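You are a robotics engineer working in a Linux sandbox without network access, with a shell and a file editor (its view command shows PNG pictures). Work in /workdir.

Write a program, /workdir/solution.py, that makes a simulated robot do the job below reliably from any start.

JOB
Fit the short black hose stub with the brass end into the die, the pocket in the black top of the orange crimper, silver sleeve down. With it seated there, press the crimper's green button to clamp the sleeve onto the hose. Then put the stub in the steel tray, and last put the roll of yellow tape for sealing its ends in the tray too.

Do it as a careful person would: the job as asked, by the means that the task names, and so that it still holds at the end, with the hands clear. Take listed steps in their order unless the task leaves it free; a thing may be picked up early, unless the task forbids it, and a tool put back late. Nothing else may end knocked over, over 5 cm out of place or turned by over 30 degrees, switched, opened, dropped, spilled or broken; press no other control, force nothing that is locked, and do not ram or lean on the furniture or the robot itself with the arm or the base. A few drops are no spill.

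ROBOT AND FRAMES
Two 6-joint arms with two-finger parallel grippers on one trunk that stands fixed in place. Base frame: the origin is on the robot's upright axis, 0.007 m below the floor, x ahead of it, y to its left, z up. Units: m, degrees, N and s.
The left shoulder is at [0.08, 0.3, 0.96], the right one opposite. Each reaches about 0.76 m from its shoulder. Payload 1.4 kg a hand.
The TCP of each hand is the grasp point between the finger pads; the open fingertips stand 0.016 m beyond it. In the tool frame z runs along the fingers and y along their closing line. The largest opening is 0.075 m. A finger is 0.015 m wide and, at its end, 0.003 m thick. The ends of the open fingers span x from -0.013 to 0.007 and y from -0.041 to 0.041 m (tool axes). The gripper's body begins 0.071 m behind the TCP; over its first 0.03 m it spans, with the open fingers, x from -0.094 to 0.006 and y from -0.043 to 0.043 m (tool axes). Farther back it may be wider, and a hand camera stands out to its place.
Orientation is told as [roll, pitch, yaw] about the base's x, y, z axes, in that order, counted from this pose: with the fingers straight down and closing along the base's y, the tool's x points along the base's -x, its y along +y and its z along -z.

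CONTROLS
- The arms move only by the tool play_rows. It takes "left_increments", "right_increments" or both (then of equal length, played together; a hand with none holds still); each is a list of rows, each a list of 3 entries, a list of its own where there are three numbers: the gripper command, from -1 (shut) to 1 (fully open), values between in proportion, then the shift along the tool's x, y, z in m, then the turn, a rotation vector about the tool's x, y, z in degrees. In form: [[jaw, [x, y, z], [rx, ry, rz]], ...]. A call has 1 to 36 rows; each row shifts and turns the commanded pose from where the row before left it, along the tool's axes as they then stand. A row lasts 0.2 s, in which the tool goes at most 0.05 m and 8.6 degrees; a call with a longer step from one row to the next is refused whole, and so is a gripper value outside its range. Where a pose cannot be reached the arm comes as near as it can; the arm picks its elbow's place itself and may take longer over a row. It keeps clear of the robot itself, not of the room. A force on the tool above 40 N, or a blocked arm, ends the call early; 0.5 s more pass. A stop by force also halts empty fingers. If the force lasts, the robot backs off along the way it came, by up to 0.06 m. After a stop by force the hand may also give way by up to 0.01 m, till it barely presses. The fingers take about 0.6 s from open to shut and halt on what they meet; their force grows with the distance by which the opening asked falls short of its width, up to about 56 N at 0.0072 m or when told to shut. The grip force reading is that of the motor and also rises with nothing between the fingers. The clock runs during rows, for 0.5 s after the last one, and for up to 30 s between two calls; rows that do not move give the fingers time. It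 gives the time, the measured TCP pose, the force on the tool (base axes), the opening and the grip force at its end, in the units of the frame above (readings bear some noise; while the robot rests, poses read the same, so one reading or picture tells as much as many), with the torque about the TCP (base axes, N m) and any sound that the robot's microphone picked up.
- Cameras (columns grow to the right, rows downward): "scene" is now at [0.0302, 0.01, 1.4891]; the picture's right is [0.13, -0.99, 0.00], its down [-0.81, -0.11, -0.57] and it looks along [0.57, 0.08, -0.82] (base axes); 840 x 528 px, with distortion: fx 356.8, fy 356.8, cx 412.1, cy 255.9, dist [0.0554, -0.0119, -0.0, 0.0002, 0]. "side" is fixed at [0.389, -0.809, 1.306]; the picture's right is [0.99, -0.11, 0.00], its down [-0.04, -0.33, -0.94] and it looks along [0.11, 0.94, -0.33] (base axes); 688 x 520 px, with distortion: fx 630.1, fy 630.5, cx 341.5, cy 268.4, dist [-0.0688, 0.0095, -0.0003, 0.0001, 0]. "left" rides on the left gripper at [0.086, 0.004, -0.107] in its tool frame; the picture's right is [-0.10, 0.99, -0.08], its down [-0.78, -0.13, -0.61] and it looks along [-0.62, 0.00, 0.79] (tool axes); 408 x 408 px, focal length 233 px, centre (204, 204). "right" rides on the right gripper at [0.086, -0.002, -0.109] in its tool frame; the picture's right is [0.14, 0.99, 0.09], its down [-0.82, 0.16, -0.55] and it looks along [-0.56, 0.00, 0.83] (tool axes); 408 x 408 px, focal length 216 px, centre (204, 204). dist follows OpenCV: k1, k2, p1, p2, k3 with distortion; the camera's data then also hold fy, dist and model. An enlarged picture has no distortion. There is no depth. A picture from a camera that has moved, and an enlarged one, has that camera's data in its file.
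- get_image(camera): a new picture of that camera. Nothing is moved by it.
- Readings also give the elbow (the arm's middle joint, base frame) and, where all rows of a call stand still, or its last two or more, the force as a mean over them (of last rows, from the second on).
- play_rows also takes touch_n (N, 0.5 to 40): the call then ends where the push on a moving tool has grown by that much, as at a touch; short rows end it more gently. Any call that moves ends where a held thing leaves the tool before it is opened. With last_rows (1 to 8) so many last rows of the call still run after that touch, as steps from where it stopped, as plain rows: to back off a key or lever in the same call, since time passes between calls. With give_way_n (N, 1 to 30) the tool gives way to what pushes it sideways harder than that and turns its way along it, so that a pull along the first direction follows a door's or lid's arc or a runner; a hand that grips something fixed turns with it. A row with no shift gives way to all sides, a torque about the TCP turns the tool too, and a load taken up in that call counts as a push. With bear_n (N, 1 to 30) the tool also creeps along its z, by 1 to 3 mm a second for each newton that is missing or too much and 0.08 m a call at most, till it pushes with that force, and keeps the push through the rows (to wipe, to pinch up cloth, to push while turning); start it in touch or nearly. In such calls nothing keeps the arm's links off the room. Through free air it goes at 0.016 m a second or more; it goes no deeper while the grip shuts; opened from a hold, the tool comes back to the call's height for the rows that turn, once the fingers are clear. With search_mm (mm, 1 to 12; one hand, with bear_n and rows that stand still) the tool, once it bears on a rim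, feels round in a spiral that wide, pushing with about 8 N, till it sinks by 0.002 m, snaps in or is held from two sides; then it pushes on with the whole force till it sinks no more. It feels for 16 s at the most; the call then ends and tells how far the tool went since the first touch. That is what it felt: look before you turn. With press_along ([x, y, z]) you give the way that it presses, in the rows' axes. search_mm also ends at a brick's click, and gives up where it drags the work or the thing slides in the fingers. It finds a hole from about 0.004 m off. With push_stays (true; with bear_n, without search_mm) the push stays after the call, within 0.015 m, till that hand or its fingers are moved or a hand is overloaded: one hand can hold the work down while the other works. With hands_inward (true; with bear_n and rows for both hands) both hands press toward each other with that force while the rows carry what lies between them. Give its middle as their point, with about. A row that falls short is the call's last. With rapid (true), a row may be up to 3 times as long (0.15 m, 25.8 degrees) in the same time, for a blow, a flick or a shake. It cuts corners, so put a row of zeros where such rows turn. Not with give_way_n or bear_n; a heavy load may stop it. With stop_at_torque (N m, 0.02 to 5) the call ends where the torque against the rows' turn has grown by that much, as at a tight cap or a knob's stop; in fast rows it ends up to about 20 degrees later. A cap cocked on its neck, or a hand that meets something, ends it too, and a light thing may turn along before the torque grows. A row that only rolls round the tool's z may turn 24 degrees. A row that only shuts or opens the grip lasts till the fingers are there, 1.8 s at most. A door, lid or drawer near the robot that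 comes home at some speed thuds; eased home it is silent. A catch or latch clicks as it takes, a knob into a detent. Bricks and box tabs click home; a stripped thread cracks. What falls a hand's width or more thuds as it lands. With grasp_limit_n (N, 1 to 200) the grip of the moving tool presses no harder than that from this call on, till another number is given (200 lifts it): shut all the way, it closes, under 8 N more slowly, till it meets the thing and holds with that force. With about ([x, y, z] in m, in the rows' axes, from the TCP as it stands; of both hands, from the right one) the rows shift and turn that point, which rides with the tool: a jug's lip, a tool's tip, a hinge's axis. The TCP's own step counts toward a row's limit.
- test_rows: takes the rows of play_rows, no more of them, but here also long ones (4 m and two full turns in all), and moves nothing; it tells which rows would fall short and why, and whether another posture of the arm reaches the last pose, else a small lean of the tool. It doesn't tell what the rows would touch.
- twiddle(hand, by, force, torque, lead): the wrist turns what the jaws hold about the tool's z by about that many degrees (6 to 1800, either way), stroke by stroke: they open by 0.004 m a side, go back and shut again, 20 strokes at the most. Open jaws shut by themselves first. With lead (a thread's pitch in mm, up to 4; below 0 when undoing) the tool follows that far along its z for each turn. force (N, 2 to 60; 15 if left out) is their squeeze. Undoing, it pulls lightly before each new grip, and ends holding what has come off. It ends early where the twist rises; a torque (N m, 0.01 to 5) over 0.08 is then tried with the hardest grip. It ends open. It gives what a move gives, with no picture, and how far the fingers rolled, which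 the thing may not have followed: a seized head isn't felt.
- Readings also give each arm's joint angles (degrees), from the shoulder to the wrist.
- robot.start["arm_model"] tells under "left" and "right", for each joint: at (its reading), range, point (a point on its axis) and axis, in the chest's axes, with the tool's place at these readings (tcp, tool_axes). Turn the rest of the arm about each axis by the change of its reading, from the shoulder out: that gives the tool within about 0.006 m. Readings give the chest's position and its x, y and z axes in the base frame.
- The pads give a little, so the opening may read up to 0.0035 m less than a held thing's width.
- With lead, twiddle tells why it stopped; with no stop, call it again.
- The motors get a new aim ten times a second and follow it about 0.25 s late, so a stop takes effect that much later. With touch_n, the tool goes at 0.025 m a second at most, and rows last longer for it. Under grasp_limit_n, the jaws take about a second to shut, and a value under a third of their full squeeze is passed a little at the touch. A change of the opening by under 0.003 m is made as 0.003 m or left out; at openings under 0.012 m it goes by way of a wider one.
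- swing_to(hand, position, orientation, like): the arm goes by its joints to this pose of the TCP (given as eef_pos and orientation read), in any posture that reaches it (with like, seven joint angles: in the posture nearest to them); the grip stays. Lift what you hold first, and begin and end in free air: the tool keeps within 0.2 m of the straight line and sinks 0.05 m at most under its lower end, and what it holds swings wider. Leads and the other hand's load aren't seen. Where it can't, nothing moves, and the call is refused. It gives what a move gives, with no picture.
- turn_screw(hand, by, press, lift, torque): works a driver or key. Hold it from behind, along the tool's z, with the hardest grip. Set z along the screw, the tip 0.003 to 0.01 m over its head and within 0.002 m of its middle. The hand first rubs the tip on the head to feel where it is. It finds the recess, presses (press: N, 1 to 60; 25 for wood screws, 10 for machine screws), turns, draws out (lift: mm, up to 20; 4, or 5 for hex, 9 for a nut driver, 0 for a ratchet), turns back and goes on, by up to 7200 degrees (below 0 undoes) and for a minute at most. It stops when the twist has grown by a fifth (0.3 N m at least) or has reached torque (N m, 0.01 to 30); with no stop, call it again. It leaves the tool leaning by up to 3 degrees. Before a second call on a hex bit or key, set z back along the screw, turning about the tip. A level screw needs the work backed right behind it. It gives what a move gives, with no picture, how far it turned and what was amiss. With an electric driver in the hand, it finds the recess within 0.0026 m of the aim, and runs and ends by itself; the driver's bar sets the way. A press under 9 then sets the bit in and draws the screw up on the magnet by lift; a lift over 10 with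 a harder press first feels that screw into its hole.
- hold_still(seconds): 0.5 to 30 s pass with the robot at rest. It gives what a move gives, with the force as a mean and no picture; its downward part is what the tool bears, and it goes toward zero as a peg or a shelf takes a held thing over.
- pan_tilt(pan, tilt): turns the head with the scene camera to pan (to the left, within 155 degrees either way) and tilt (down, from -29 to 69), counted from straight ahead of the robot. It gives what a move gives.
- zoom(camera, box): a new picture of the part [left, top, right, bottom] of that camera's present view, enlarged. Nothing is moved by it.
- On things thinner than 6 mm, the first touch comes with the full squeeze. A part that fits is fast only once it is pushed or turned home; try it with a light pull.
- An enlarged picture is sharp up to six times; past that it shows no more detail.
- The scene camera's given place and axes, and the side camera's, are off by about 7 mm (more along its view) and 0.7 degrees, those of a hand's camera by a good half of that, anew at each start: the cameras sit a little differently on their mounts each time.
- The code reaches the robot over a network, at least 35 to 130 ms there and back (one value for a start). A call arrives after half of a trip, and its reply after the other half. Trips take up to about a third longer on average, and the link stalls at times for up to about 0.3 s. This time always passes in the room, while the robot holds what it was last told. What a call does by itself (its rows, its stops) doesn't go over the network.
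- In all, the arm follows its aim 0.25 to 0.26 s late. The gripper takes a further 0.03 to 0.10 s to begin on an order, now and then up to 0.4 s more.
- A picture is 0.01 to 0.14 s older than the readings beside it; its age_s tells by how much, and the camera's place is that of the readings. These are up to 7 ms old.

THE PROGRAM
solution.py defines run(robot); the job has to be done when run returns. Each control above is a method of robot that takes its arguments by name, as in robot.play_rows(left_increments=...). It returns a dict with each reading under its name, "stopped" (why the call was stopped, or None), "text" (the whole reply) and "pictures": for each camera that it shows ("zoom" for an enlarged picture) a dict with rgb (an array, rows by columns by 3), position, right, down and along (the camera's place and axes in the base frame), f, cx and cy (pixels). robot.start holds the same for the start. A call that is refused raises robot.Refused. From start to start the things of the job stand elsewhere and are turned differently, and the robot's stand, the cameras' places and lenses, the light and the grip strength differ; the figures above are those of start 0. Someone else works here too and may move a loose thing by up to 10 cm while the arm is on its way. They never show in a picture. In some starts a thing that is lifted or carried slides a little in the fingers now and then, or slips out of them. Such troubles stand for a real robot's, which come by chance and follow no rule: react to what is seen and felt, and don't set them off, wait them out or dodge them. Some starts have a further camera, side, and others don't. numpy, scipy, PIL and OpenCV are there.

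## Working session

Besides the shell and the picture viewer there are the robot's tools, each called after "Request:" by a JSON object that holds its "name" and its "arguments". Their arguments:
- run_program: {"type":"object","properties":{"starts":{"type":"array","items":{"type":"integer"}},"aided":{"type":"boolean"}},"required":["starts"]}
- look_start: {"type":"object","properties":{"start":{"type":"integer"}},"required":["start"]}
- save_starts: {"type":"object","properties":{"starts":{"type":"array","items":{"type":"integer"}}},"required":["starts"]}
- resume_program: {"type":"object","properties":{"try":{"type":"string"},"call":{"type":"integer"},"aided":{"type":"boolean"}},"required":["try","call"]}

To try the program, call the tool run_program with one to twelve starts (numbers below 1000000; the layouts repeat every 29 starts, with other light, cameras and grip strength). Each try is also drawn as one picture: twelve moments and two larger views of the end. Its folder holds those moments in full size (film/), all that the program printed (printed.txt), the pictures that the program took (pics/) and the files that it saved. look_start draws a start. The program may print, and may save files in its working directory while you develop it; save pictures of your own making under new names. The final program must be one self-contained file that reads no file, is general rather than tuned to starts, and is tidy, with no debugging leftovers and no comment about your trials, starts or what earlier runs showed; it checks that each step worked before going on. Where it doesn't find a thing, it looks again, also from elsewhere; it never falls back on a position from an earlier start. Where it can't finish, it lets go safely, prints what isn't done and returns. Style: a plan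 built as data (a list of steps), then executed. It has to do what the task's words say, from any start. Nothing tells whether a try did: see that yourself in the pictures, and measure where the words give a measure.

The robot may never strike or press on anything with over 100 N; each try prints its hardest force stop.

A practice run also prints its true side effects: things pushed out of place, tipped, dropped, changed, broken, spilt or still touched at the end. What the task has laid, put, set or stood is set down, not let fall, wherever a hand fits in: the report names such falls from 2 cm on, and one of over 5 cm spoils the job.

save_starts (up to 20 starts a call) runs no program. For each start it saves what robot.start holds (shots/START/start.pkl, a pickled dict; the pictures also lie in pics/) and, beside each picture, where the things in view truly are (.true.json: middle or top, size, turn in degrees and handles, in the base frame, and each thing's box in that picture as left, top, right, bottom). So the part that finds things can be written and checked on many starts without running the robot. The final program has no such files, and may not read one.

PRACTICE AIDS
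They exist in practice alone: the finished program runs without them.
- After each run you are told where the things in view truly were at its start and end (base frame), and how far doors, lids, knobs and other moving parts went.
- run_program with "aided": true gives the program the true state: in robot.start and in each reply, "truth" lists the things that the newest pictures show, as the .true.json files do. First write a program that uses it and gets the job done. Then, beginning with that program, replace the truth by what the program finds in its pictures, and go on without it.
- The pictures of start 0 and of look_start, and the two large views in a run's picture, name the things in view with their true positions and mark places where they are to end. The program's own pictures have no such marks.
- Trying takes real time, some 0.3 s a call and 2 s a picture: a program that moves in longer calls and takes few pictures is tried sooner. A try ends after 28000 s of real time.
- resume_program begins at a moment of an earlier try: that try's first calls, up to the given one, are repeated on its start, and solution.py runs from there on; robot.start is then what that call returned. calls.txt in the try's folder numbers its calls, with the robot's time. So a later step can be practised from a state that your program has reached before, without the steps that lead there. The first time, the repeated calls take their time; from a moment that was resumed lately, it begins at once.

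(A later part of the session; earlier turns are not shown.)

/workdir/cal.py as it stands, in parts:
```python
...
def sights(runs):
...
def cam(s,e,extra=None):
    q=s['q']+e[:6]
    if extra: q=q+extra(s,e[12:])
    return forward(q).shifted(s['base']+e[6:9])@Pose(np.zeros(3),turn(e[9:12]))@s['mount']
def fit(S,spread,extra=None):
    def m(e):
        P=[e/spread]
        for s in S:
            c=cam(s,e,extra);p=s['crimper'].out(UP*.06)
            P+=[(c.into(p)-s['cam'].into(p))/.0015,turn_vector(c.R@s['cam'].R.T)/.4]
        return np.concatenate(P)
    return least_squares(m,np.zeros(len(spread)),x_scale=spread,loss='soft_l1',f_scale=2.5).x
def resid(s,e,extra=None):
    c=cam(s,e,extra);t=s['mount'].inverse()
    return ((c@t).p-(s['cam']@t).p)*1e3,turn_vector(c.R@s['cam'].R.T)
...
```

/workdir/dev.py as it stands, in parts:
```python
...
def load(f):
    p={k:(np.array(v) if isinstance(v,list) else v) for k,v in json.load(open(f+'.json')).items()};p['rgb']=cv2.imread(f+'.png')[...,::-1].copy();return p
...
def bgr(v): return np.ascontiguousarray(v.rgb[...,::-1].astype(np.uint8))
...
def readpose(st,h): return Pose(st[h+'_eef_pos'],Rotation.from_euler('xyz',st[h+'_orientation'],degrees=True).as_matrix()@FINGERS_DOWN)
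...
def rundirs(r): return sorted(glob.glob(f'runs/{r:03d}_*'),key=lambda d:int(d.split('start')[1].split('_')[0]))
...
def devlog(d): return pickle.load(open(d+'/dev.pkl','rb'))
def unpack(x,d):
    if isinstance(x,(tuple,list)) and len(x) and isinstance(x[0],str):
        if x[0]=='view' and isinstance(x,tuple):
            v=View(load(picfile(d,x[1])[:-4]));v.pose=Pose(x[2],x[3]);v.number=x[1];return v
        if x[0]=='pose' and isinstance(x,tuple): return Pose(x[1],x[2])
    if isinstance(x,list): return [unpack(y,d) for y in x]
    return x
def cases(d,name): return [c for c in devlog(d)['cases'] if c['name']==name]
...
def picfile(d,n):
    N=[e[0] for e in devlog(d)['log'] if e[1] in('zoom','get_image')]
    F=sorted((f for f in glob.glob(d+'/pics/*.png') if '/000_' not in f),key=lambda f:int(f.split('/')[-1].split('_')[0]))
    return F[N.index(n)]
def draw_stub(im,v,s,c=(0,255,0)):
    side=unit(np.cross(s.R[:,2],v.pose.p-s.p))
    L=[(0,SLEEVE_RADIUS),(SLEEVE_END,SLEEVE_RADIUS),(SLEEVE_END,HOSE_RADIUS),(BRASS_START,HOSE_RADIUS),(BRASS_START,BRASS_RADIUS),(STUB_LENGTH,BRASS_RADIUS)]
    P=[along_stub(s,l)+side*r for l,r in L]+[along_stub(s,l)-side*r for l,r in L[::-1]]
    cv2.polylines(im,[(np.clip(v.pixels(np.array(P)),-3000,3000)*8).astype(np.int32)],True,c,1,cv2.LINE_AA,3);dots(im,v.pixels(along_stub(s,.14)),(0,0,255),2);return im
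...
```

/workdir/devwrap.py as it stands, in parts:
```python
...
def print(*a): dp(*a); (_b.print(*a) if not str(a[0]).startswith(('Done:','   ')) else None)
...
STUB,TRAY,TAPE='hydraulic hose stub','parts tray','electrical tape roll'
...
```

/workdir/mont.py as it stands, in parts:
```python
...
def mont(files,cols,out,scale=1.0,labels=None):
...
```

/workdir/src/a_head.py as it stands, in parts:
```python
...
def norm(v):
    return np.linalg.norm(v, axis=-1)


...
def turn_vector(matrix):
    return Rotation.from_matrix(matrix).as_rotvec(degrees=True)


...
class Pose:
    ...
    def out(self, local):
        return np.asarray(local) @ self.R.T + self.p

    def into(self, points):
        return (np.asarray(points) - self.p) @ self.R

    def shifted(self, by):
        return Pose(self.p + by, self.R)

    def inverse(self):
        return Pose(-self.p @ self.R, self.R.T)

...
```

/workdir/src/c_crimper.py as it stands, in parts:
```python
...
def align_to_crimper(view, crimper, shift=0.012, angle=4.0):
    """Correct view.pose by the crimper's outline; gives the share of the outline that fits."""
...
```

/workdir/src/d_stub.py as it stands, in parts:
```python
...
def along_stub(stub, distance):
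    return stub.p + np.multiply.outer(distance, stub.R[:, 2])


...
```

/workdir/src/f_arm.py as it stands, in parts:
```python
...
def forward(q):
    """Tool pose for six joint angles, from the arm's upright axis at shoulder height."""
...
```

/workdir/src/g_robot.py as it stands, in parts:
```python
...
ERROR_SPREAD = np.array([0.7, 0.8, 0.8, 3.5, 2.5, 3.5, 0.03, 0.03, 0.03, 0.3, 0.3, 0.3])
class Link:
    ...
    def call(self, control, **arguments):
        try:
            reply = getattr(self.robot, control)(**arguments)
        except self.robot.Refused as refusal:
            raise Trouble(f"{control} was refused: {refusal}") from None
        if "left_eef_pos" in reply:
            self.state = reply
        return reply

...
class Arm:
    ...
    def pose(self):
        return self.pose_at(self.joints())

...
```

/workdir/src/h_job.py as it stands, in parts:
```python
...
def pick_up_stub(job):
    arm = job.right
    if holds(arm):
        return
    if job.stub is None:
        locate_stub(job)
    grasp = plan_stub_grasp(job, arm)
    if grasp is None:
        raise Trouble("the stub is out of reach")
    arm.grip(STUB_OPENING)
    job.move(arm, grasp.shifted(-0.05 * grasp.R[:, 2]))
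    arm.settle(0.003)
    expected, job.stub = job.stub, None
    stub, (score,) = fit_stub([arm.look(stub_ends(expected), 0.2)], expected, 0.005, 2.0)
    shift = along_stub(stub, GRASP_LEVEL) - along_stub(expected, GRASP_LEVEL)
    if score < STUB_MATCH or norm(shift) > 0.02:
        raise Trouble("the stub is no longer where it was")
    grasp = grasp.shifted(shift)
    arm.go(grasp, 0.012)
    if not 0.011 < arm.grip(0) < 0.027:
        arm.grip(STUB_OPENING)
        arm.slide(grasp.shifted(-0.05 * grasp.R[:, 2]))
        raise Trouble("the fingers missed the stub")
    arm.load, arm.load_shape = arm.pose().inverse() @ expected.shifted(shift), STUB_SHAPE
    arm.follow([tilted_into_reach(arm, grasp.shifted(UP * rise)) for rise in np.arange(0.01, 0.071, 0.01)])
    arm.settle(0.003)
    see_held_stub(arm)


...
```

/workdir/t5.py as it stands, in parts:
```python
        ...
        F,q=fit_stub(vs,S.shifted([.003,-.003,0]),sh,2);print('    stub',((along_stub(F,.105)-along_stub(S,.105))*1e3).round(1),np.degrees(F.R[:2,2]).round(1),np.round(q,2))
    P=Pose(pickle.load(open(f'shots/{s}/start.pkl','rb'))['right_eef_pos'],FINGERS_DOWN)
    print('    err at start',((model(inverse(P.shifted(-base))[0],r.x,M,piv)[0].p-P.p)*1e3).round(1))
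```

Request:
{"name": "run_program", "arguments": {"starts": [2,4,9,13,16,1], "aided": true}}

```text
start 2: the program ran to its end; ended at 180 s after 94 calls; force stops 0; side effects: none; picture: runs/015_start2/film.png
truly, at the start (base frame, m): hydraulic hose stub middle [0.58, -0.174, 0.959], turned -86.0 degrees; crimp button middle [0.736, -0.315, 0.914], slid to -0.0 (shut 0.0, open 0.004); parts tray middle [0.579, 0.058, 0.895], turned -151.0 degrees; electrical tape roll middle [0.54, 0.239, 0.887], turned 54.0 degrees; wheel spacer middle [0.751, 0.287, 0.886], turned 134.0 degrees; crimper jaw middle [0.828, -0.239, 0.957], slid to 0.0 (shut 0.0, open 0.018); drill chuck middle [0.686, 0.485, 1.169], turned to 0.0 degrees (shut 0.0, open 360.0)
truly, at the end (base frame, m): hydraulic hose stub middle [0.58, -0.174, 0.959], turned -86.0 degrees; crimp button middle [0.736, -0.315, 0.914], slid to -0.0 (shut 0.0, open 0.004); parts tray middle [0.579, 0.058, 0.895], turned -151.0 degrees; electrical tape roll middle [0.54, 0.239, 0.887], turned 54.0 degrees; drill chuck middle [0.686, 0.485, 1.169], turned to 0.0 degrees (shut 0.0, open 360.0); drill press switch middle [0.624, 0.478, 1.348], turned to -0.0 degrees (shut 0.0, open 90.0); drill quill middle [0.686, 0.485, 1.293], slid to -0.0 (shut 0.0, open 0.085)
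truly, parts that move: crimp button slides from 0 (shut) to 4 (open) mm: -0 at the start, -0 to -0 on the way, -0 at the end; crimper jaw slides from 0 (shut) to 18 (open) mm: 0 at the start, 0 to 0 on the way, 0 at the end; drill chuck turns from 0 (shut) to 360 (open) degrees: 0 at the start, 0 to 0 on the way, 0 at the end; drill press switch turns from 0 (shut) to 90 (open) degrees: -0 at the start, -0 to -0 on the way, -0 at the end; drill quill slides from 0 (shut) to 85 (open) mm: -0 at the start, -0 to -0 on the way, -0 at the end; drill feed lever turns from 0 (shut) to 85 (open) degrees: -0 at the start, -0 to -0 on the way, -0 at the end
calls 94 time 180.4

start 4: the program ran to its end; ended at 166 s after 90 calls; force stops 0; side effects: none; picture: runs/015_start4/film.png
truly, at the start (base frame, m): hydraulic hose stub middle [0.46, -0.037, 0.951], turned -84.0 degrees; crimper die top [0.694, -0.105, 0.93], turned -93.0 degrees; crimp button middle [0.59, -0.2, 0.906], slid to -0.0 (shut 0.0, open 0.004); parts tray middle [0.491, 0.147, 0.888], turned 92.0 degrees; electrical tape roll middle [0.514, 0.402, 0.88], turned 76.0 degrees; rusty brake rotor middle [0.514, -0.592, 0.888], turned 120.0 degrees; wheel spacer middle [0.704, 0.419, 0.878], turned 117.0 degrees; crimper jaw middle [0.692, -0.139, 0.949], slid to 0.0 (shut 0.0, open 0.018)
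truly, at the end (base frame, m): hydraulic hose stub middle [0.46, -0.037, 0.951], turned -84.0 degrees; crimp button middle [0.59, -0.2, 0.906], slid to -0.0 (shut 0.0, open 0.004); parts tray middle [0.491, 0.147, 0.888], turned 92.0 degrees; electrical tape roll middle [0.514, 0.402, 0.88], turned 76.0 degrees; rusty brake rotor middle [0.514, -0.592, 0.888], turned 120.0 degrees; drill press switch middle [0.602, 0.6, 1.34], turned to 0.0 degrees (shut 0.0, open 90.0); drill chuck middle [0.665, 0.597, 1.162], turned to 0.0 degrees (shut 0.0, open 360.0)
truly, parts that move: crimp button slides from 0 (shut) to 4 (open) mm: -0 at the start, -0 to -0 on the way, -0 at the end; crimper jaw slides from 0 (shut) to 18 (open) mm: 0 at the start, 0 to 0 on the way, 0 at the end; drill press switch turns from 0 (shut) to 90 (open) degrees: 0 at the start, 0 to 0 on the way, 0 at the end; drill chuck turns from 0 (shut) to 360 (open) degrees: 0 at the start, 0 to 0 on the way, 0 at the end; drill quill slides from 0 (shut) to 85 (open) mm: -0 at the start, -0 to -0 on the way, -0 at the end; drill feed lever turns from 0 (shut) to 85 (open) degrees: -0 at the start, -0 to -0 on the way, -0 at the end
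calls 90 time 165.9

start 9: the program ran to its end; ended at 177 s after 91 calls; force stops 0; side effects: none; picture: runs/015_start9/film.png
truly, at the start (base frame, m): hydraulic hose stub middle [0.456, -0.03, 0.96], turned -89.0 degrees; crimper die top [0.697, -0.074, 0.939], turned -88.0 degrees; crimp button middle [0.6, -0.176, 0.915], slid to -0.0 (shut 0.0, open 0.004); parts tray middle [0.508, 0.22, 0.896], turned 4.0 degrees; electrical tape roll middle [0.471, 0.437, 0.888], turned -133.0 degrees; rusty brake rotor middle [0.529, -0.515, 0.897], turned 55.0 degrees; wheel spacer middle [0.646, 0.415, 0.887], turned 105.0 degrees; crimper jaw middle [0.698, -0.108, 0.958], slid to 0.0 (shut 0.0, open 0.018)
truly, at the end (base frame, m): hydraulic hose stub middle [0.456, -0.03, 0.96], turned -89.0 degrees; crimp button middle [0.6, -0.176, 0.915], slid to -0.0 (shut 0.0, open 0.004); parts tray middle [0.508, 0.22, 0.896], turned 4.0 degrees; electrical tape roll middle [0.471, 0.437, 0.888], turned -133.0 degrees; rusty brake rotor middle [0.529, -0.515, 0.897], turned 55.0 degrees; drill chuck middle [0.617, 0.624, 1.171], turned to 0.0 degrees (shut 0.0, open 360.0); drill press switch middle [0.555, 0.623, 1.349], turned to 0.0 degrees (shut 0.0, open 90.0); drill quill middle [0.617, 0.624, 1.294], slid to -0.0 (shut 0.0, open 0.085)
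truly, parts that move: crimp button slides from 0 (shut) to 4 (open) mm: -0 at the start, -0 to -0 on the way, -0 at the end; crimper jaw slides from 0 (shut) to 18 (open) mm: 0 at the start, 0 to 0 on the way, 0 at the end; drill chuck turns from 0 (shut) to 360 (open) degrees: 0 at the start, 0 to 0 on the way, 0 at the end; drill press switch turns from 0 (shut) to 90 (open) degrees: 0 at the start, 0 to 0 on the way, 0 at the end; drill quill slides from 0 (shut) to 85 (open) mm: -0 at the start, -0 to -0 on the way, -0 at the end; drill feed lever turns from 0 (shut) to 85 (open) degrees: -0 at the start, -0 to -0 on the way, -0 at the end
calls 91 time 177.3

start 13: the program ran to its end; ended at 181 s after 93 calls; force stops 0; side effects: none; picture: runs/015_start13/film.png
truly, at the start (base frame, m): hydraulic hose stub middle [0.493, -0.034, 0.954], turned -78.0 degrees; crimper die top [0.739, -0.067, 0.933], turned -84.0 degrees; crimp button middle [0.65, -0.177, 0.909], slid to -0.0 (shut 0.0, open 0.004); parts tray middle [0.508, 0.185, 0.891], turned 94.0 degrees; electrical tape roll middle [0.456, 0.39, 0.883], turned 11.0 degrees; rusty brake rotor middle [0.608, -0.546, 0.891], turned 54.0 degrees; wheel spacer middle [0.702, 0.388, 0.881], turned 109.0 degrees; crimper jaw middle [0.742, -0.101, 0.952], slid to 0.0 (shut 0.0, open 0.018)
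truly, at the end (base frame, m): hydraulic hose stub middle [0.493, -0.034, 0.954], turned -78.0 degrees; crimp button middle [0.65, -0.177, 0.909], slid to -0.0 (shut 0.0, open 0.004); parts tray middle [0.508, 0.185, 0.891], turned 94.0 degrees; electrical tape roll middle [0.456, 0.39, 0.883], turned 11.0 degrees; drill chuck middle [0.605, 0.623, 1.165], turned to 0.0 degrees (shut 0.0, open 360.0); rusty brake rotor middle [0.608, -0.546, 0.891], turned 54.0 degrees
truly, parts that move: crimp button slides from 0 (shut) to 4 (open) mm: -0 at the start, -0 to -0 on the way, -0 at the end; crimper jaw slides from 0 (shut) to 18 (open) mm: 0 at the start, 0 to 0 on the way, 0 at the end; drill chuck turns from 0 (shut) to 360 (open) degrees: 0 at the start, 0 to 0 on the way, 0 at the end; drill press switch turns from 0 (shut) to 90 (open) degrees: 0 at the start, 0 to 0 on the way, 0 at the end; drill quill slides from 0 (shut) to 85 (open) mm: -0 at the start, -0 to -0 on the way, -0 at the end; drill feed lever turns from 0 (shut) to 85 (open) degrees: -0 at the start, -0 to -0 on the way, -0 at the end
calls 93 time 180.9

start 16: the program ran to its end; ended at 179 s after 97 calls; force stops 0; side effects: none; picture: runs/015_start16/film.png
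truly, at the start (base frame, m): hydraulic hose stub middle [0.477, -0.027, 0.961], turned -93.0 degrees; crimp button middle [0.608, -0.189, 0.916], slid to -0.0 (shut 0.0, open 0.004); parts tray middle [0.526, 0.209, 0.898], turned 0.0 degrees; electrical tape roll middle [0.479, 0.359, 0.89], turned -139.0 degrees; rusty brake rotor middle [0.561, -0.509, 0.898], turned 53.0 degrees; wheel spacer middle [0.709, 0.336, 0.888], turned 115.0 degrees; crimper jaw middle [0.711, -0.128, 0.959], slid to 0.0 (shut 0.0, open 0.018)
truly, at the end (base frame, m): hydraulic hose stub middle [0.477, -0.027, 0.961], turned -93.0 degrees; crimper die top [0.712, -0.094, 0.94], turned -93.0 degrees; crimp button middle [0.608, -0.189, 0.916], slid to -0.0 (shut 0.0, open 0.004); parts tray middle [0.526, 0.209, 0.898], turned 0.0 degrees; electrical tape roll middle [0.479, 0.359, 0.89], turned -139.0 degrees; rusty brake rotor middle [0.561, -0.509, 0.898], turned 53.0 degrees; drill chuck middle [0.686, 0.608, 1.172], turned to 0.0 degrees (shut 0.0, open 360.0)
truly, parts that move: crimp button slides from 0 (shut) to 4 (open) mm: -0 at the start, -0 to -0 on the way, -0 at the end; crimper jaw slides from 0 (shut) to 18 (open) mm: 0 at the start, 0 to 0 on the way, 0 at the end; drill chuck turns from 0 (shut) to 360 (open) degrees: 0 at the start, 0 to 0 on the way, 0 at the end; drill quill slides from 0 (shut) to 85 (open) mm: -0 at the start, -0 to -0 on the way, -0 at the end
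calls 97 time 178.5

start 1: the program ran to its end; ended at 169 s after 91 calls; force stops 0; side effects: none; picture: runs/015_start1/film.png
truly, at the start (base frame, m): hydraulic hose stub middle [0.462, -0.014, 0.97], turned -87.0 degrees; crimp button middle [0.616, -0.15, 0.925], slid to -0.0 (shut 0.0, open 0.004); parts tray middle [0.448, 0.183, 0.906], turned -109.0 degrees; electrical tape roll middle [0.484, 0.388, 0.898], turned -62.0 degrees; wheel spacer middle [0.618, 0.459, 0.897], turned 145.0 degrees; rusty brake rotor middle [0.602, -0.51, 0.907], turned 93.0 degrees
truly, at the end (base frame, m): hydraulic hose stub middle [0.462, -0.014, 0.97], turned -87.0 degrees; crimp button middle [0.616, -0.15, 0.925], slid to -0.0 (shut 0.0, open 0.004); parts tray middle [0.448, 0.183, 0.906], turned -109.0 degrees; electrical tape roll middle [0.484, 0.388, 0.898], turned -62.0 degrees; drill chuck middle [0.572, 0.649, 1.181], turned to 0.0 degrees (shut 0.0, open 360.0); drill press switch middle [0.51, 0.643, 1.359], turned to -0.0 degrees (shut 0.0, open 90.0); drill quill middle [0.572, 0.649, 1.304], slid to -0.0 (shut 0.0, open 0.085); rusty brake rotor middle [0.602, -0.51, 0.907], turned 93.0 degrees; wheel spacer middle [0.618, 0.459, 0.897], turned 145.0 degrees
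truly, parts that move: crimp button slides from 0 (shut) to 4 (open) mm: -0 at the start, -0 to -0 on the way, -0 at the end; drill chuck turns from 0 (shut) to 360 (open) degrees: 0 at the start, 0 to 0 on the way, 0 at the end; drill press switch turns from 0 (shut) to 90 (open) degrees: -0 at the start, -0 to -0 on the way, -0 at the end; drill quill slides from 0 (shut) to 85 (open) mm: -0 at the start, -0 to -0 on the way, -0 at the end; drill feed lever turns from 0 (shut) to 85 (open) degrees: -0 at the start, -0 to -0 on the way, -0 at the end; crimper jaw slides from 0 (shut) to 18 (open) mm: 0 at the start, 0 to 0 on the way, 0 at the end
calls 91 time 168.8
```

```bash
cd /workdir && grep -h '!!' runs/015*/dev.txt; cat > t.py <<'EOF'
__name__='x'
exec(open('cal.py').read())
for d in rundirs(15)+rundirs(14):
    for e in devlog(d)['log']:
        t=e[3].get('text','')
        if 'out of reach' in t: print(d,t[t.index('out of reach'):][:250].replace('\n',' '),e[3]['left_eef_pos'],e[3]['right_eef_pos'])
def torques(q):
    # gravity lever of the hand's mass about each joint
    def z(q): return forward(q).out([-.03,0,-.12])[2]
    return -np.array([(z(q+d*.1)-z(q-d*.1))/np.radians(.2) for d in np.eye(6)])
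ALL=list(sights([15]))
for _,_,S in ALL:
    for s in S: s['t']=torques(s['q'])
models={'plain':(ERROR_SPREAD,None),
 'grav':(np.r_[ERROR_SPREAD,[10]*6],lambda s,x:x*s['t']),
 'back':(np.r_[ERROR_SPREAD,[.5]*6],lambda s,x:x*s['head']),
 'gsign':(np.r_[ERROR_SPREAD,[.5]*6],lambda s,x:x*np.tanh(s['t']/.02))}
for name,(sp,ex) in models.items():
    print(name);X=[];RR=[]
    for d,h,S in ALL:
        e=fit(S,sp,ex);R=np.array([np.r_[resid(s,e,ex)] for s in S]);X.append(e);RR.append(R)
        if name in('plain',): print(d[-7:],h[0],len(S),e[:6],e[6:9]*1e3,e[9:],'rms',np.sqrt((R**2).mean(0)),'max %.1f'%norm(R[:,:3]).max())
    X=np.array(X);RR=np.vstack(RR);print('  mean',np.round(X.mean(0),2).tolist(),'\n  sd',np.round(X.std(0),2).tolist(),'\n  med',np.round(np.median(np.abs(RR),0),2).tolist())
EOF
python3 t.py
```

```text
   !! call 39 play_rows: None 
   !! call 44 play_rows: None 
   !! call 57 play_rows: None 
   !! call 31 play_rows: None 
   !! call 37 play_rows: None 
   !! call 39 play_rows: None 
   !! call 40 play_rows: None 
   !! call 39 play_rows: None 
   !! call 44 play_rows: None 
   !! call 55 play_rows: None 
   !! call 56 play_rows: None 
   !! call 37 play_rows: None 
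   !! call 52 play_rows: None 
   !! call 53 play_rows: None 
runs/015_start1 out of reach, approached as far as the arm can: row 1 (row 1: the arm would meet the other arm; short by 0.006 m and 1.0 degrees) right_eef_pos: [0.2923, -0.1234, 1.1349] right_orientation: [-0.5, -35.8, 37.1] right_force: [-0.3, -1.3, -1.5] right_wr [0.3825, -0.1029, 1.1126] [0.2923, -0.1234, 1.1349]
runs/015_start1 out of reach, approached as far as the arm can: row 9 (row 9: the arm would meet the other arm; short by 0.006 m and 1.0 degrees) right_eef_pos: [0.2931, -0.1199, 1.1358] right_orientation: [0.2, -36.2, 37.0] right_force: [1.1, 0.9, -1.1] right_wrist [0.4039, -0.0343, 1.0736] [0.2931, -0.1199, 1.1358]
runs/015_start1 out of reach, approached as far as the arm can: row 18 (row 18: the arm would meet the other arm; short by 0.009 m and 3.0 degrees) right_eef_pos: [0.2931, -0.12, 1.1358] right_orientation: [0.2, -36.1, 37.0] right_force: [0.4, 0.7, -0.3] right_wrist [0.4228, 0.0171, 1.1249] [0.2931, -0.12, 1.1358]
runs/015_start2 out of reach, approached as far as the arm can: row 8 (row 8: the arm would meet the other arm; short by 0.016 m and 1.0 degrees) right_eef_pos: [0.4025, -0.2725, 1.1388] right_orientation: [-5.5, -42.9, 2.8] right_force: [7.9, -16.7, -4.1] right_wri [0.4469, -0.1751, 1.1433] [0.4025, -0.2725, 1.1388]
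runs/015_start2 out of reach, approached as far as the arm can: row 2 (row 2: the arm would meet the other arm; short by 0.018 m and 3.0 degrees) right_eef_pos: [0.4011, -0.2776, 1.1378] right_orientation: [-6.9, -42.4, 2.7] right_force: [7.3, -19.5, -2.7] right_wri [0.4532, -0.1852, 1.1394] [0.4011, -0.2776, 1.1378]
runs/015_start4 out of reach, approached as far as the arm can: row 13 (row 13: the arm would meet the other arm; short by 0.007 m and 2.0 degrees) right_eef_pos: [0.2867, -0.1417, 1.1195] right_orientation: [-2.3, -36.7, 34.9] right_force: [0.0, -1.8, -2.8] right_w [0.4055, -0.0743, 1.0103] [0.2867, -0.1417, 1.1195]
runs/015_start4 out of reach, approached as far as the arm can: row 1 (row 1: the arm would meet the other arm; short by 0.011 m and 0.0 degrees) right_eef_pos: [0.2867, -0.1418, 1.1202] right_orientation: [-2.2, -36.9, 34.9] right_force: [-0.7, -1.5, -2.0] right_wr [0.3785, -0.084, 0.9711] [0.2867, -0.1418, 1.1202]
runs/015_start4 out of reach, approached as far as the arm can: row 9 (row 9: the arm would meet the other arm; short by 0.01 m and 2.0 degrees) right_eef_pos: [0.2862, -0.1419, 1.12] right_orientation: [-2.2, -36.7, 35.0] right_force: [0.5, -1.5, -2.1] right_wrist_ [0.4289, -0.0109, 1.13] [0.2862, -0.1419, 1.12]
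runs/015_start4 out of reach, approached as far as the arm can: row 2 (row 2: the arm would meet the other arm; short by 0.013 m and 2.0 degrees) right_eef_pos: [0.2847, -0.1423, 1.119] right_orientation: [-2.2, -36.2, 35.0] right_force: [-1.5, -3.4, -5.5] right_wri [0.4223, 0.0087, 1.1251] [0.2847, -0.1423, 1.119]
runs/015_start9 out of reach, approached as far as the arm can: row 13 (row 13: the arm would meet the other arm; short by 0.015 m and 2.0 degrees) right_eef_pos: [0.2805, -0.1456, 1.12] right_orientation: [-0.7, -32.6, 32.9] right_force: [-0.5, -1.9, -1.3] right_wr [0.4753, -0.1652, 1.0993] [0.2805, -0.1456, 1.12]
runs/015_start9 out of reach, approached as far as the arm can: row 19 (row 19: the arm would meet the other arm; short by 0.01 m and 4.0 degrees) right_eef_pos: [0.2784, -0.1461, 1.1192] right_orientation: [-0.6, -32.1, 33.1] right_force: [-0.4, -1.4, -0.2] right_w [0.4288, -0.0029, 1.1246] [0.2784, -0.1461, 1.1192]
runs/015_start9 out of reach, approached as far as the arm can: row 2 (row 2: the arm would meet the other arm; short by 0.016 m and 3.0 degrees) right_eef_pos: [0.2786, -0.1457, 1.1193] right_orientation: [-0.5, -32.2, 33.1] right_force: [-1.7, -1.2, -2.1] right_wr [0.4233, 0.0086, 1.1196] [0.2786, -0.1457, 1.1193]
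runs/015_start13 out of reach, approached as far as the arm can: row 9 (row 9: the arm would meet the other arm; short by 0.018 m and 3.0 degrees) right_eef_pos: [0.3035, -0.186, 1.1041] right_orientation: [-6.6, -23.9, 29.5] right_force: [-0.2, -9.8, -3.4] right_wri [0.418, -0.0776, 1.0955] [0.3035, -0.186, 1.1041]
runs/015_start16 out of reach, approached as far as the arm can: row 3 (row 3: the arm would meet the other arm; short by 0.024 m and 1.0 degrees) right_eef_pos: [0.2957, -0.1353, 1.1295] right_orientation: [-1.8, -37.4, 33.6] right_force: [-1.0, -1.9, -2.6] right_wr [0.3602, -0.0964, 1.0782] [0.2957, -0.1353, 1.1295]
runs/014_start2 out of reach, approached as far as the arm can: row 18 (row 18: the arm would meet the other arm; short by 0.004 m and 3.0 degrees) right_eef_pos: [0.3694, -0.2196, 1.1361] right_orientation: [4.1, -38.8, 9.8] right_force: [-0.2, -0.9, -0.5] right_wr [0.4189, -0.1332, 1.0749] [0.3694, -0.2196, 1.1361]
plain
_start1 l 13 [-0.5  0.2  0.1  2.7  0.   2. ] [2.7 1.8 4.3] [-0.1 -0.1  0. ] rms [0.7 1.3 1.  0.2 0.2 0.1] max 2.6
_start1 r 16 [-0.1  0.   0.6 -0.2 -0.   0.4] [-8.5 -1.2  8.2] [ 0.3 -0.3 -0.1] rms [3.2 3.4 1.8 0.3 0.5 0.4] max 16.1
_start2 l 14 [ 0.1  0.6  0.8 -0.5  0.3  1.9] [-5.2  0.4 -2.9] [ 0.2 -0.4 -0.1] rms [1.6 2.7 2.4 0.3 0.4 0.2] max 6.2
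_start2 r 16 [ 0.7  0.3 -0.1  4.4 -1.9 -4. ] [12.5  4.6 -9.5] [0.8 0.1 0.1] rms [1.5 1.6 3.2 0.3 0.4 0.1] max 7.2
_start4 l 12 [ 0.8  0.7  0.6 -3.7 -1.5  0.9] [-9.6 -0.2  1.1] [-0.1  0.  -0.1] rms [2.4 1.8 1.9 0.2 0.4 0.2] max 7.9
_start4 r 15 [-0.2  0.1 -0.1  1.4  1.2  0.6] [10.5 -3.2 -6.6] [-0.1  0.   0. ] rms [1.1 1.8 1.  0.2 0.2 0.2] max 4.3
_start9 l 13 [-1.   0.   0.6 -0.5  2.3  0.5] [ 10.  -10.    5.3] [-0.2 -0.1 -0. ] rms [1.  1.5 1.3 0.2 0.3 0.2] max 3.6
_start9 r 16 [-0.7  0.2 -0.3 -1.8  0.8 -1.9] [-2.7 -6.9  3.5] [ 0.2 -0.1  0.2] rms [2.5 1.3 1.6 0.2 0.4 0.3] max 8.3
start13 l 15 [-0.6  0.1  0.4  3.2 -0.1 -0.6] [27.1 -0.1  7.1] [ 0.  -0.3 -0. ] rms [0.9 1.4 1.1 0.1 0.2 0.2] max 2.7
start13 r 16 [ 0.1  0.3  0.5 -4.4 -0.7 -1.5] [-6.1 -0.4 15.7] [-0.2 -0.2  0.2] rms [3.5 1.8 2.  0.2 0.5 0.4] max 12.3
start16 l 15 [-1.6  0.5 -0.1 -2.1  3.1  5.8] [-5.7 -6.6  3.1] [ 0.2 -0.3  0. ] rms [1.4 1.3 1.  0.2 0.2 0.2] max 4.8
start16 r 15 [-0.3  0.3  0.5  1.8  0.3  0.2] [ 8.7 -3.5  1.6] [ 0.1  0.3 -0. ] rms [2.4 1.9 1.4 0.2 0.4 0.3] max 7.1
  mean [-0.29, 0.29, 0.3, 0.03, 0.33, 0.36, 0.0, -0.0, 0.0, 0.09, -0.13, 0.02] 
  sd [0.63, 0.2, 0.34, 2.65, 1.36, 2.29, 0.01, 0.0, 0.01, 0.26, 0.19, 0.08] 
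  med [1.05, 1.12, 0.95, 0.15, 0.19, 0.14]
grav
  mean [-0.28, -0.33, 0.37, 0.07, 0.33, 0.37, 0.0, -0.0, 0.0, 0.08, -0.1, 0.03, 0.0, 1.02, 0.42, 0.28, 1.96, 2.9] 
  sd [0.64, 0.2, 0.32, 2.6, 1.37, 2.29, 0.01, 0.0, 0.01, 0.26, 0.18, 0.08, 0.0, 0.36, 0.94, 2.61, 2.98, 3.76] 
  med [0.99, 1.03, 0.88, 0.14, 0.19, 0.13]
back
  mean [-0.31, 0.51, 0.1, -0.01, 0.33, 0.41, 0.0, -0.0, 0.0, 0.06, -0.13, 0.01, -0.16, -0.01, -0.01, -0.02, -0.07, -0.06] 
  sd [0.59, 0.26, 0.22, 2.66, 1.35, 2.32, 0.01, 0.0, 0.01, 0.26, 0.17, 0.07, 0.05, 0.03, 0.06, 0.06, 0.07, 0.09] 
  med [0.98, 0.95, 0.94, 0.14, 0.19, 0.13]
gsign
  mean [-0.29, 0.22, 0.22, -0.02, 0.33, 0.37, 0.0, -0.0, 0.0, 0.08, -0.13, 0.02, -0.0, 0.09, 0.08, 0.03, -0.01, 0.11] 
  sd [0.63, 0.17, 0.28, 2.61, 1.36, 2.29, 0.01, 0.0, 0.01, 0.26, 0.19, 0.08, 0.0, 0.06, 0.11, 0.09, 0.1, 0.12] 
  med [1.03, 1.14, 0.89, 0.14, 0.2, 0.14]
```

```bash
cd /workdir && cat > t.py <<'EOF'
__name__='x'
exec(open('cal.py').read())
def joints_at(d,n,h,base):
    st=[e[3] for e in devlog(d)['log'] if e[0]<=n and h+'_eef_pos' in e[3]][-1]
    return inverse(readpose(st,h).shifted(-base))[0]
Q={'right':[[31,58,38,67,6,97],[40,58,38,40,6,-90],[7,67,29,-9,2,3],[14,13,124,-41,0,4],[-1,45,92,-34,10,-67]],'left':[[0,40,70,60,0,0],[-25,45,60,60,0,40],[15,45,70,20,0,-40]]}
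for d,h,S in sights([15]):
    e=fit(S,ERROR_SPREAD)
    C=cases(d,'align_to_crimper')[1:5];C=C[:2] if h=='left' else C[2:]
    two=[]
    for c in C:
        v=unpack(c['args'][0],d);cr=unpack(c['crimper'],d);align_to_crimper(v,cr,.02,5.)
        two.append(dict(S[0],q=joints_at(d,c['n'],h,S[0]['base']),cam=v.pose))
    e2=fit(two,ERROR_SPREAD)
    t=S[0]['mount'].inverse()
    print(d[-7:],h[0],*[((cam(dict(S[0],q=np.array(q)),e2)@t).p-(cam(dict(S[0],q=np.array(q)),e)@t).p)*1e3 for q in Q[h]],'| resid of the two',*[resid(s,e)[0] for s in two])
    if '_start2' in d and h=='right': print(e,e2)
EOF
python3 t.py
```

```text
_start1 l [ 0.5 -1.   0.7] [ 0.8 -1.   1.1] [ 0.5 -0.8  1.5] | resid of the two [-0.2 -0.3  0.4] [ 1.1  1.6 -0.9]
_start1 r [-5.2 -4.5  2.4] [-7.6 -3.4  0.5] [1.5 4.1 0.1] [-0.8 -2.3  2.6] [2.1 0.9 0.5] | resid of the two [0.9 1.5 0.4] [-7.2 10.5 -6.9]
_start2 l [ 4.8 -4.3  0.2] [ 2.3 -4.2  0.9] [ 6.8 -5.8  1.6] | resid of the two [1.1 0.6 0.9] [ 2.1  3.5 -0.3]
_start2 r [ 0.8  0.5 -0.3] [0.  0.  0.7] [-0.8  0.2  0.8] [-2.4 -0.3  0.7] [-3.  -0.2  0.7] | resid of the two [ 0.9  0.5 -0.2] [-0.8 -1.1 -1.4]
[ 0.7  0.3 -0.1  4.4 -1.9 -4.   0.   0.  -0.   0.8  0.1  0.1] [ 0.7  0.1  0.6  3.8 -2.7 -3.4  0.   0.  -0.   0.1  0.1 -0. ]
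_start4 l [ 5.2 -4.3  3.2] [ 1.7 -3.9  4.1] [ 8.4 -6.9  4.6] | resid of the two [ 0.5  1.  -0.1] [ 2.3  4.1 -2.4]
_start4 r [-4.6 -0.4  1.8] [-5.9  0.2  0.7] [-0.8  4.5  0.6] [-2.9  0.7  1.3] [-1.   2.8  0.6] | resid of the two [ 0.7  0.1 -1.3] [ 0.3  2.3 -2.1]
_start9 l [ 2.7 -0.9  0. ] [ 2.  -0.8  0.3] [ 3.2 -0.8  0.8] | resid of the two [-1.8 -1.3  0.6] [ 0.7  1.5 -0.1]
_start9 r [-2.  -0.8  4. ] [-3.3 -0.4  2.8] [2.3 4.8 2.6] [0.  0.8 2.2] [2.2 3.1 2.1] | resid of the two [-0.2  1.6 -2.4] [-1.7  1.5 -2.8]
start13 l [ 1.5 -0.6 -0.9] [ 0.4 -1.2 -0.5] [ 1.9 -0.6  0.4] | resid of the two [-1.4 -0.9  0.5] [ 1.1  1.7 -0.7]
start13 r [ 0.6 -1.   3. ] [-0.1 -1.3  2.6] [0.9 0.5 3.1] [ 1.5 -0.1  1.4] [2.6 0.2 1.9] | resid of the two [ 1.4  1.1 -0.7] [-0.9  0.7 -1.6]
start16 l [ 2.  -0.4 -0.1] [2.2 0.2 0.1] [1.9 0.1 1.1] | resid of the two [-1.2 -2.   0.4] [ 0.8  0.7 -0.1]
start16 r [-0.5 -2.1  3.9] [-1.1 -1.6  1.6] [5.1 4.7 0.4] [3.9 0.9 0.3] [5.8 3.1 0. ] | resid of the two [ 0.  -0.  -0.9] [-6.3  5.  -2.6]
```

```bash
cd /workdir && cat > t.py <<'EOF'
__name__='x'
exec(open('cal.py').read())
S=[S for d,h,S in sights([15]) if d.endswith('start2') and h=='right'][0];e=fit(S,ERROR_SPREAD);base=S[0]['base']
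d='runs/013_start2';L=devlog(d)['log']
c0=cases(d,'fit_stub')[0];off=c0['truth'][STUB][0]-np.array(c0['truth'][STUB][1]['centre'])
for n,ctl,a,r in L:
    T={t['name']:t for t in r.get('truth') or []}
    if (33<=n<=60 or 99<=n<=121):
        if 'right_eef_pos' not in r: print(n,ctl,STUB in T);continue
        R=readpose(r,'right');q=inverse(R.shifted(-base))[0];P=forward(q+e[:6]).shifted(base+e[6:9])
        print(n,ctl,r['time_s'],np.round(q).astype(int),P.into(np.array(T[STUB]['centre'])+off)*1e3 if STUB in T else None,T.get(STUB,{}).get('tilt'),'pitch %.1f'%np.degrees(np.arccos(-P.R[2,2])),r['chest position'],np.round(r['chest axes'][0],3).tolist())
EOF
python3 t.py
```

```text
33 zoom True
34 play_rows 54.5 [ 14  13 125 -42   0   4] [24.8 -0.6  8. ] 0 pitch 79.0 [-0.0001, 0.0002, 0.9599] [1.0, 0.0, 0.0]
35 play_rows 55.6 [ 14  13 125 -42   0   4] [25.7  0.2  7.9] 1 pitch 79.2 [-0.0001, 0.0002, 0.9599] [1.0, 0.0, 0.0]
36 play_rows 56.4 [ 14  13 125 -42   0   4] [25.7  0.2  7.9] 1 pitch 79.2 [-0.0001, 0.0002, 0.9599] [1.0, 0.0, 0.0]
37 play_rows 58.6 [ 13   7 116 -24   0   4] [27.8  0.4  8.8] 3 pitch 76.4 [-0.0001, 0.0002, 0.9599] [1.0, 0.0, 0.0]
38 play_rows 59.5 [ 14   6 115 -25   0   4] [28.2  0.2  8. ] 1 pitch 78.4 [-0.0001, 0.0002, 0.9599] [1.0, 0.0, 0.0]
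39 zoom True
40 play_rows 64.0 [ 14   6 115 -25   0   4] [28.2  0.3  8. ] 1 pitch 78.5 [-0.0001, 0.0002, 0.9599] [1.0, 0.0, 0.0]
41 zoom True
42 play_rows 66.5 [ 6 63 22  2  3  4] [38.6  3.5 -3.7] 8 pitch 89.2 [-0.0001, 0.0002, 0.9599] [1.0, 0.0, 0.0]
43 play_rows 67.7 [ 6 62 28 -2  3  4] [38.7  3.  -1.4] 6 pitch 87.1 [-0.0001, 0.0002, 0.9599] [1.0, 0.0, 0.0]
44 play_rows 68.7 [ 6 62 26 -1  3  4] [39.   3.4 -2.5] 8 pitch 88.4 [-0.0001, 0.0002, 0.9599] [1.0, 0.0, 0.0]
45 play_rows 69.6 [ 6 61 29 -3  3  4] [37.7  3.3 -2.1] 7 pitch 88.1 [-0.0001, 0.0002, 0.9599] [1.0, 0.0, 0.0]
46 play_rows 70.6 [ 6 61 28 -2  3  4] [38.5  3.3 -1.6] 8 pitch 88.5 [-0.0001, 0.0002, 0.9599] [1.0, 0.0, 0.0]
47 play_rows 71.6 [ 6 61 28 -2  3  4] [36.7  3.7 -2.6] 7 pitch 88.1 [-0.0001, 0.0002, 0.9599] [1.0, 0.0, 0.0]
48 zoom True
49 zoom True
50 play_rows 73.1 [ 5 62 27 -5  4  6] [36.7  3.4 -3.1] 11 pitch 91.7 [-0.0001, 0.0002, 0.9599] [1.0, 0.0, 0.0]
51 play_rows 74.1 [ 5 62 26 -5  4  6] [37.   3.  -3.1] 11 pitch 91.7 [-0.0001, 0.0002, 0.9599] [1.0, 0.0, 0.0]
52 zoom True
53 zoom True
54 play_rows 75.8 [ 5 64 27 -6  5  8] [37.1  3.3 -2.6] 10 pitch 90.5 [-0.0001, 0.0002, 0.9599] [1.0, 0.0, 0.0]
55 play_rows 76.8 [ 5 64 27 -5  5  7] [38.   3.6 -3.1] 9 pitch 89.5 [-0.0001, 0.0002, 0.9599] [1.0, 0.0, 0.0]
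56 play_rows 77.8 [ 5 64 27 -6  5  7] [38.1  3.4 -3.2] 10 pitch 90.4 [-0.0001, 0.0002, 0.9599] [1.0, 0.0, 0.0]
57 play_rows 78.7 [ 5 64 27 -6  5  8] [38.8  3.  -2.6] 11 pitch 91.0 [-0.0001, 0.0002, 0.9599] [1.0, 0.0, 0.0]
58 zoom True
59 zoom True
60 play_rows 80.5 [ 5 65 25 -5  4  6] [38.1 -0.4 -3.5] 10 pitch 90.5 [-0.0001, 0.0002, 0.9599] [1.0, 0.0, 0.0]
99 zoom True
100 play_rows 121.8 [  7  65  33 -10   1   3] [25.4 -2.2  6.2] 0 pitch 87.4 [-0.0001, 0.0002, 0.9599] [1.0, 0.0, 0.0]
101 play_rows 122.8 [  7  66  33 -10   1   4] [22.3 -2.5  5.7] 0 pitch 87.3 [-0.0001, 0.0002, 0.9599] [1.0, 0.0, 0.0]
102 play_rows 123.9 [  7  66  33 -10   1   4] [22.8 -0.4  5.7] 1 pitch 87.4 [-0.0001, 0.0002, 0.9599] [1.0, 0.0, 0.0]
103 play_rows 124.7 [  7  66  33 -10   1   4] [22.8 -0.4  5.7] 1 pitch 87.4 [-0.0001, 0.0002, 0.9599] [1.0, 0.0, 0.0]
104 play_rows 126.8 [ 7 64 27 -4  1  4] [26.5  0.3  4.9] 2 pitch 88.3 [-0.0001, 0.0002, 0.9599] [1.0, 0.0, 0.0]
105 play_rows 127.8 [ 7 64 23 -4  1  4] [25.4  0.8  3.3] 6 pitch 92.3 [-0.0001, 0.0002, 0.9599] [1.0, 0.0, 0.0]
106 play_rows 128.8 [ 7 64 24 -4  2  3] [25.7  1.2  3.5] 6 pitch 91.4 [-0.0001, 0.0002, 0.9599] [1.0, 0.0, 0.0]
107 play_rows 129.8 [ 7 64 25 -5  2  3] [25.8  1.5  4.2] 6 pitch 91.6 [-0.0001, 0.0002, 0.9599] [1.0, 0.0, 0.0]
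108 play_rows 130.7 [ 7 63 27 -6  2  3] [25.   1.8  4.6] 5 pitch 91.3 [-0.0001, 0.0002, 0.9599] [1.0, 0.0, 0.0]
109 zoom True
110 play_rows 135.0 [ 7 63 27 -6  2  3] [25.   1.7  4.6] 5 pitch 91.3 [-0.0001, 0.0002, 0.9599] [1.0, 0.0, 0.0]
111 play_rows 142.5 [31 59 21 80  6 97] [ 13.7 -15.9  22.9] 89 pitch 16.0 [-0.0001, 0.0002, 0.9599] [1.0, 0.0, 0.0]
112 play_rows 143.5 [31 60 23 80  6 97] [ 13.  -15.   23.9] 90 pitch 13.0 [-0.0001, 0.0002, 0.9599] [1.0, 0.0, 0.0]
113 play_rows 144.5 [31 60 20 82  6 97] [ 12.7 -15.8  24.6] 90 pitch 13.6 [-0.0001, 0.0002, 0.9599] [1.0, 0.0, 0.0]
114 zoom True
115 zoom True
116 play_rows 146.4 [31 58 31 72  8 97] [ 12.4 -12.6  19.6] 98 pitch 15.5 [-0.0001, 0.0002, 0.9599] [1.0, 0.0, 0.0]
117 play_rows 147.4 [31 59 30 72  8 97] [ 12.3 -12.9  16.8] 104 pitch 15.2 [-0.0002, 0.0001, 0.9599] [1.0, 0.0, 0.0]
118 play_rows 148.3 [31 58 32 71  8 97] [ 12.1 -11.5  16.4] 106 pitch 15.2 [-0.0003, 0.0001, 0.9599] [1.0, 0.0, 0.0]
119 play_rows 149.3 [31 60 29 73  7 97] [ 12.9 -12.4  16. ] 106 pitch 14.8 [-0.0002, 0.0001, 0.9599] [1.0, 0.0, 0.0]
120 play_rows 150.3 [31 58 32 71  7 97] [ 12.4 -11.2  15.4] 106 pitch 14.9 [-0.0003, 0.0001, 0.9599] [1.0, 0.0, 0.0]
121 play_rows 151.9 [31 55 39 67  7 97] [12.2 -8.7 13.8] 106 pitch 15.6 [-0.0004, 0.0001, 0.9599] [1.0, 0.0, 0.0]
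```

```bash
cd /workdir && cat > t.py <<'EOF'
__name__='x'
exec(open('cal.py').read())
S=[S for d,h,S in sights([15]) if d.endswith('start2') and h=='right'][0];e=fit(S,ERROR_SPREAD);base=S[0]['base']
d='runs/013_start2';L=devlog(d)['log'];A=[]
for c in cases(d,'fit_stub'):
    if c['n'] in(33,39,99,109,114,137):
        v=unpack(c['args'],d)[0][0];s=unpack(c['result'],d)[0]
        r=[x[3] for x in L if x[0]<=c['n'] and 'right_eef_pos' in x[3]][-1]
        R=readpose(r,'right');q=inverse(R.shifted(-base))[0];C=cam(dict(S[0],q=q),e);P=forward(q+e[:6]).shifted(base+e[6:9])
        z=[x[3] for x in L if x[0]==c['n']][0]
        print(c['n'],'cam used - cam full',(v.pose.p-C.p)*1e3,turn_vector(v.pose.R@C.R.T),'given in reading',R.into(v.given.p)*1e3,'fit in hand',P.into(along_stub(s,.075))*1e3,'true',P.into(c['truth'][STUB][0])*1e3,[k for k in z],load(picfile(d,c['n'])[:-4]).get('age_s'))
        im=bgr(v);draw_stub(im,v,s);cv2.putText(im,str(c['n']),(360,14),0,.45,(0,255,255));A.append(im)
mont(A,3,'v/a.png')
EOF
python3 t.py
```

```text
33 cam used - cam full [-0.9 -0.2  0.8] [ 0.3 -0.  -0. ] given in reading [  89.4   -3.9 -107.3] fit in hand [29.  -1.  52.3] true [27.4 -1.6 56.6] ['stopped', 'text', '1.36 times; it has an f, cx and cy of its own', 'truth'] 0.093
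39 cam used - cam full [-0.7  0.3  1. ] [ 0.3  0.  -0.1] given in reading [  89.2   -3.5 -107.3] fit in hand [24.6 -0.2  6.5] true [28.2  0.2  8. ] ['stopped', 'text', '1.13 times; it has an f, cx and cy of its own', 'truth'] 0.1
99 cam used - cam full [-0.5  0.2  1.6] [ 0.2  0.  -0. ] given in reading [  89.2   -3.7 -107.4] fit in hand [23.1 -0.1 50.7] true [22.3 -1.5 53.3] ['stopped', 'text', '1.37 times; it has an f, cx and cy of its own', 'truth'] 0.09
109 cam used - cam full [0.5 0.3 1.6] [ 0.3 -0.  -0. ] given in reading [  89.4   -3.7 -107.1] fit in hand [12.7 -0.3 13.8] true [25.   2.7  4.8] ['stopped', 'text', '1.16 times; it has an f, cx and cy of its own', 'truth'] 0.103
114 cam used - cam full [ 1.   1.  -0.3] [-0.3 -1.  -0.7] given in reading [  89.5   -3.6 -107.3] fit in hand [12.3  2.  13.8] true [ 12.8 -16.7  24.4] ['stopped', 'text', '1.27 times; it has an f, cx and cy of its own', 'truth'] 0.105
137 cam used - cam full [ 0.5  1.3 -0. ] [-0.3 -0.8 -0.8] given in reading [  89.6   -3.7 -107.7] fit in hand [13.8  9.2 58.8] true [16.9 -9.2 67.5] ['stopped', 'text', '1.38 times; it has an f, cx and cy of its own', 'truth'] 0.085
```

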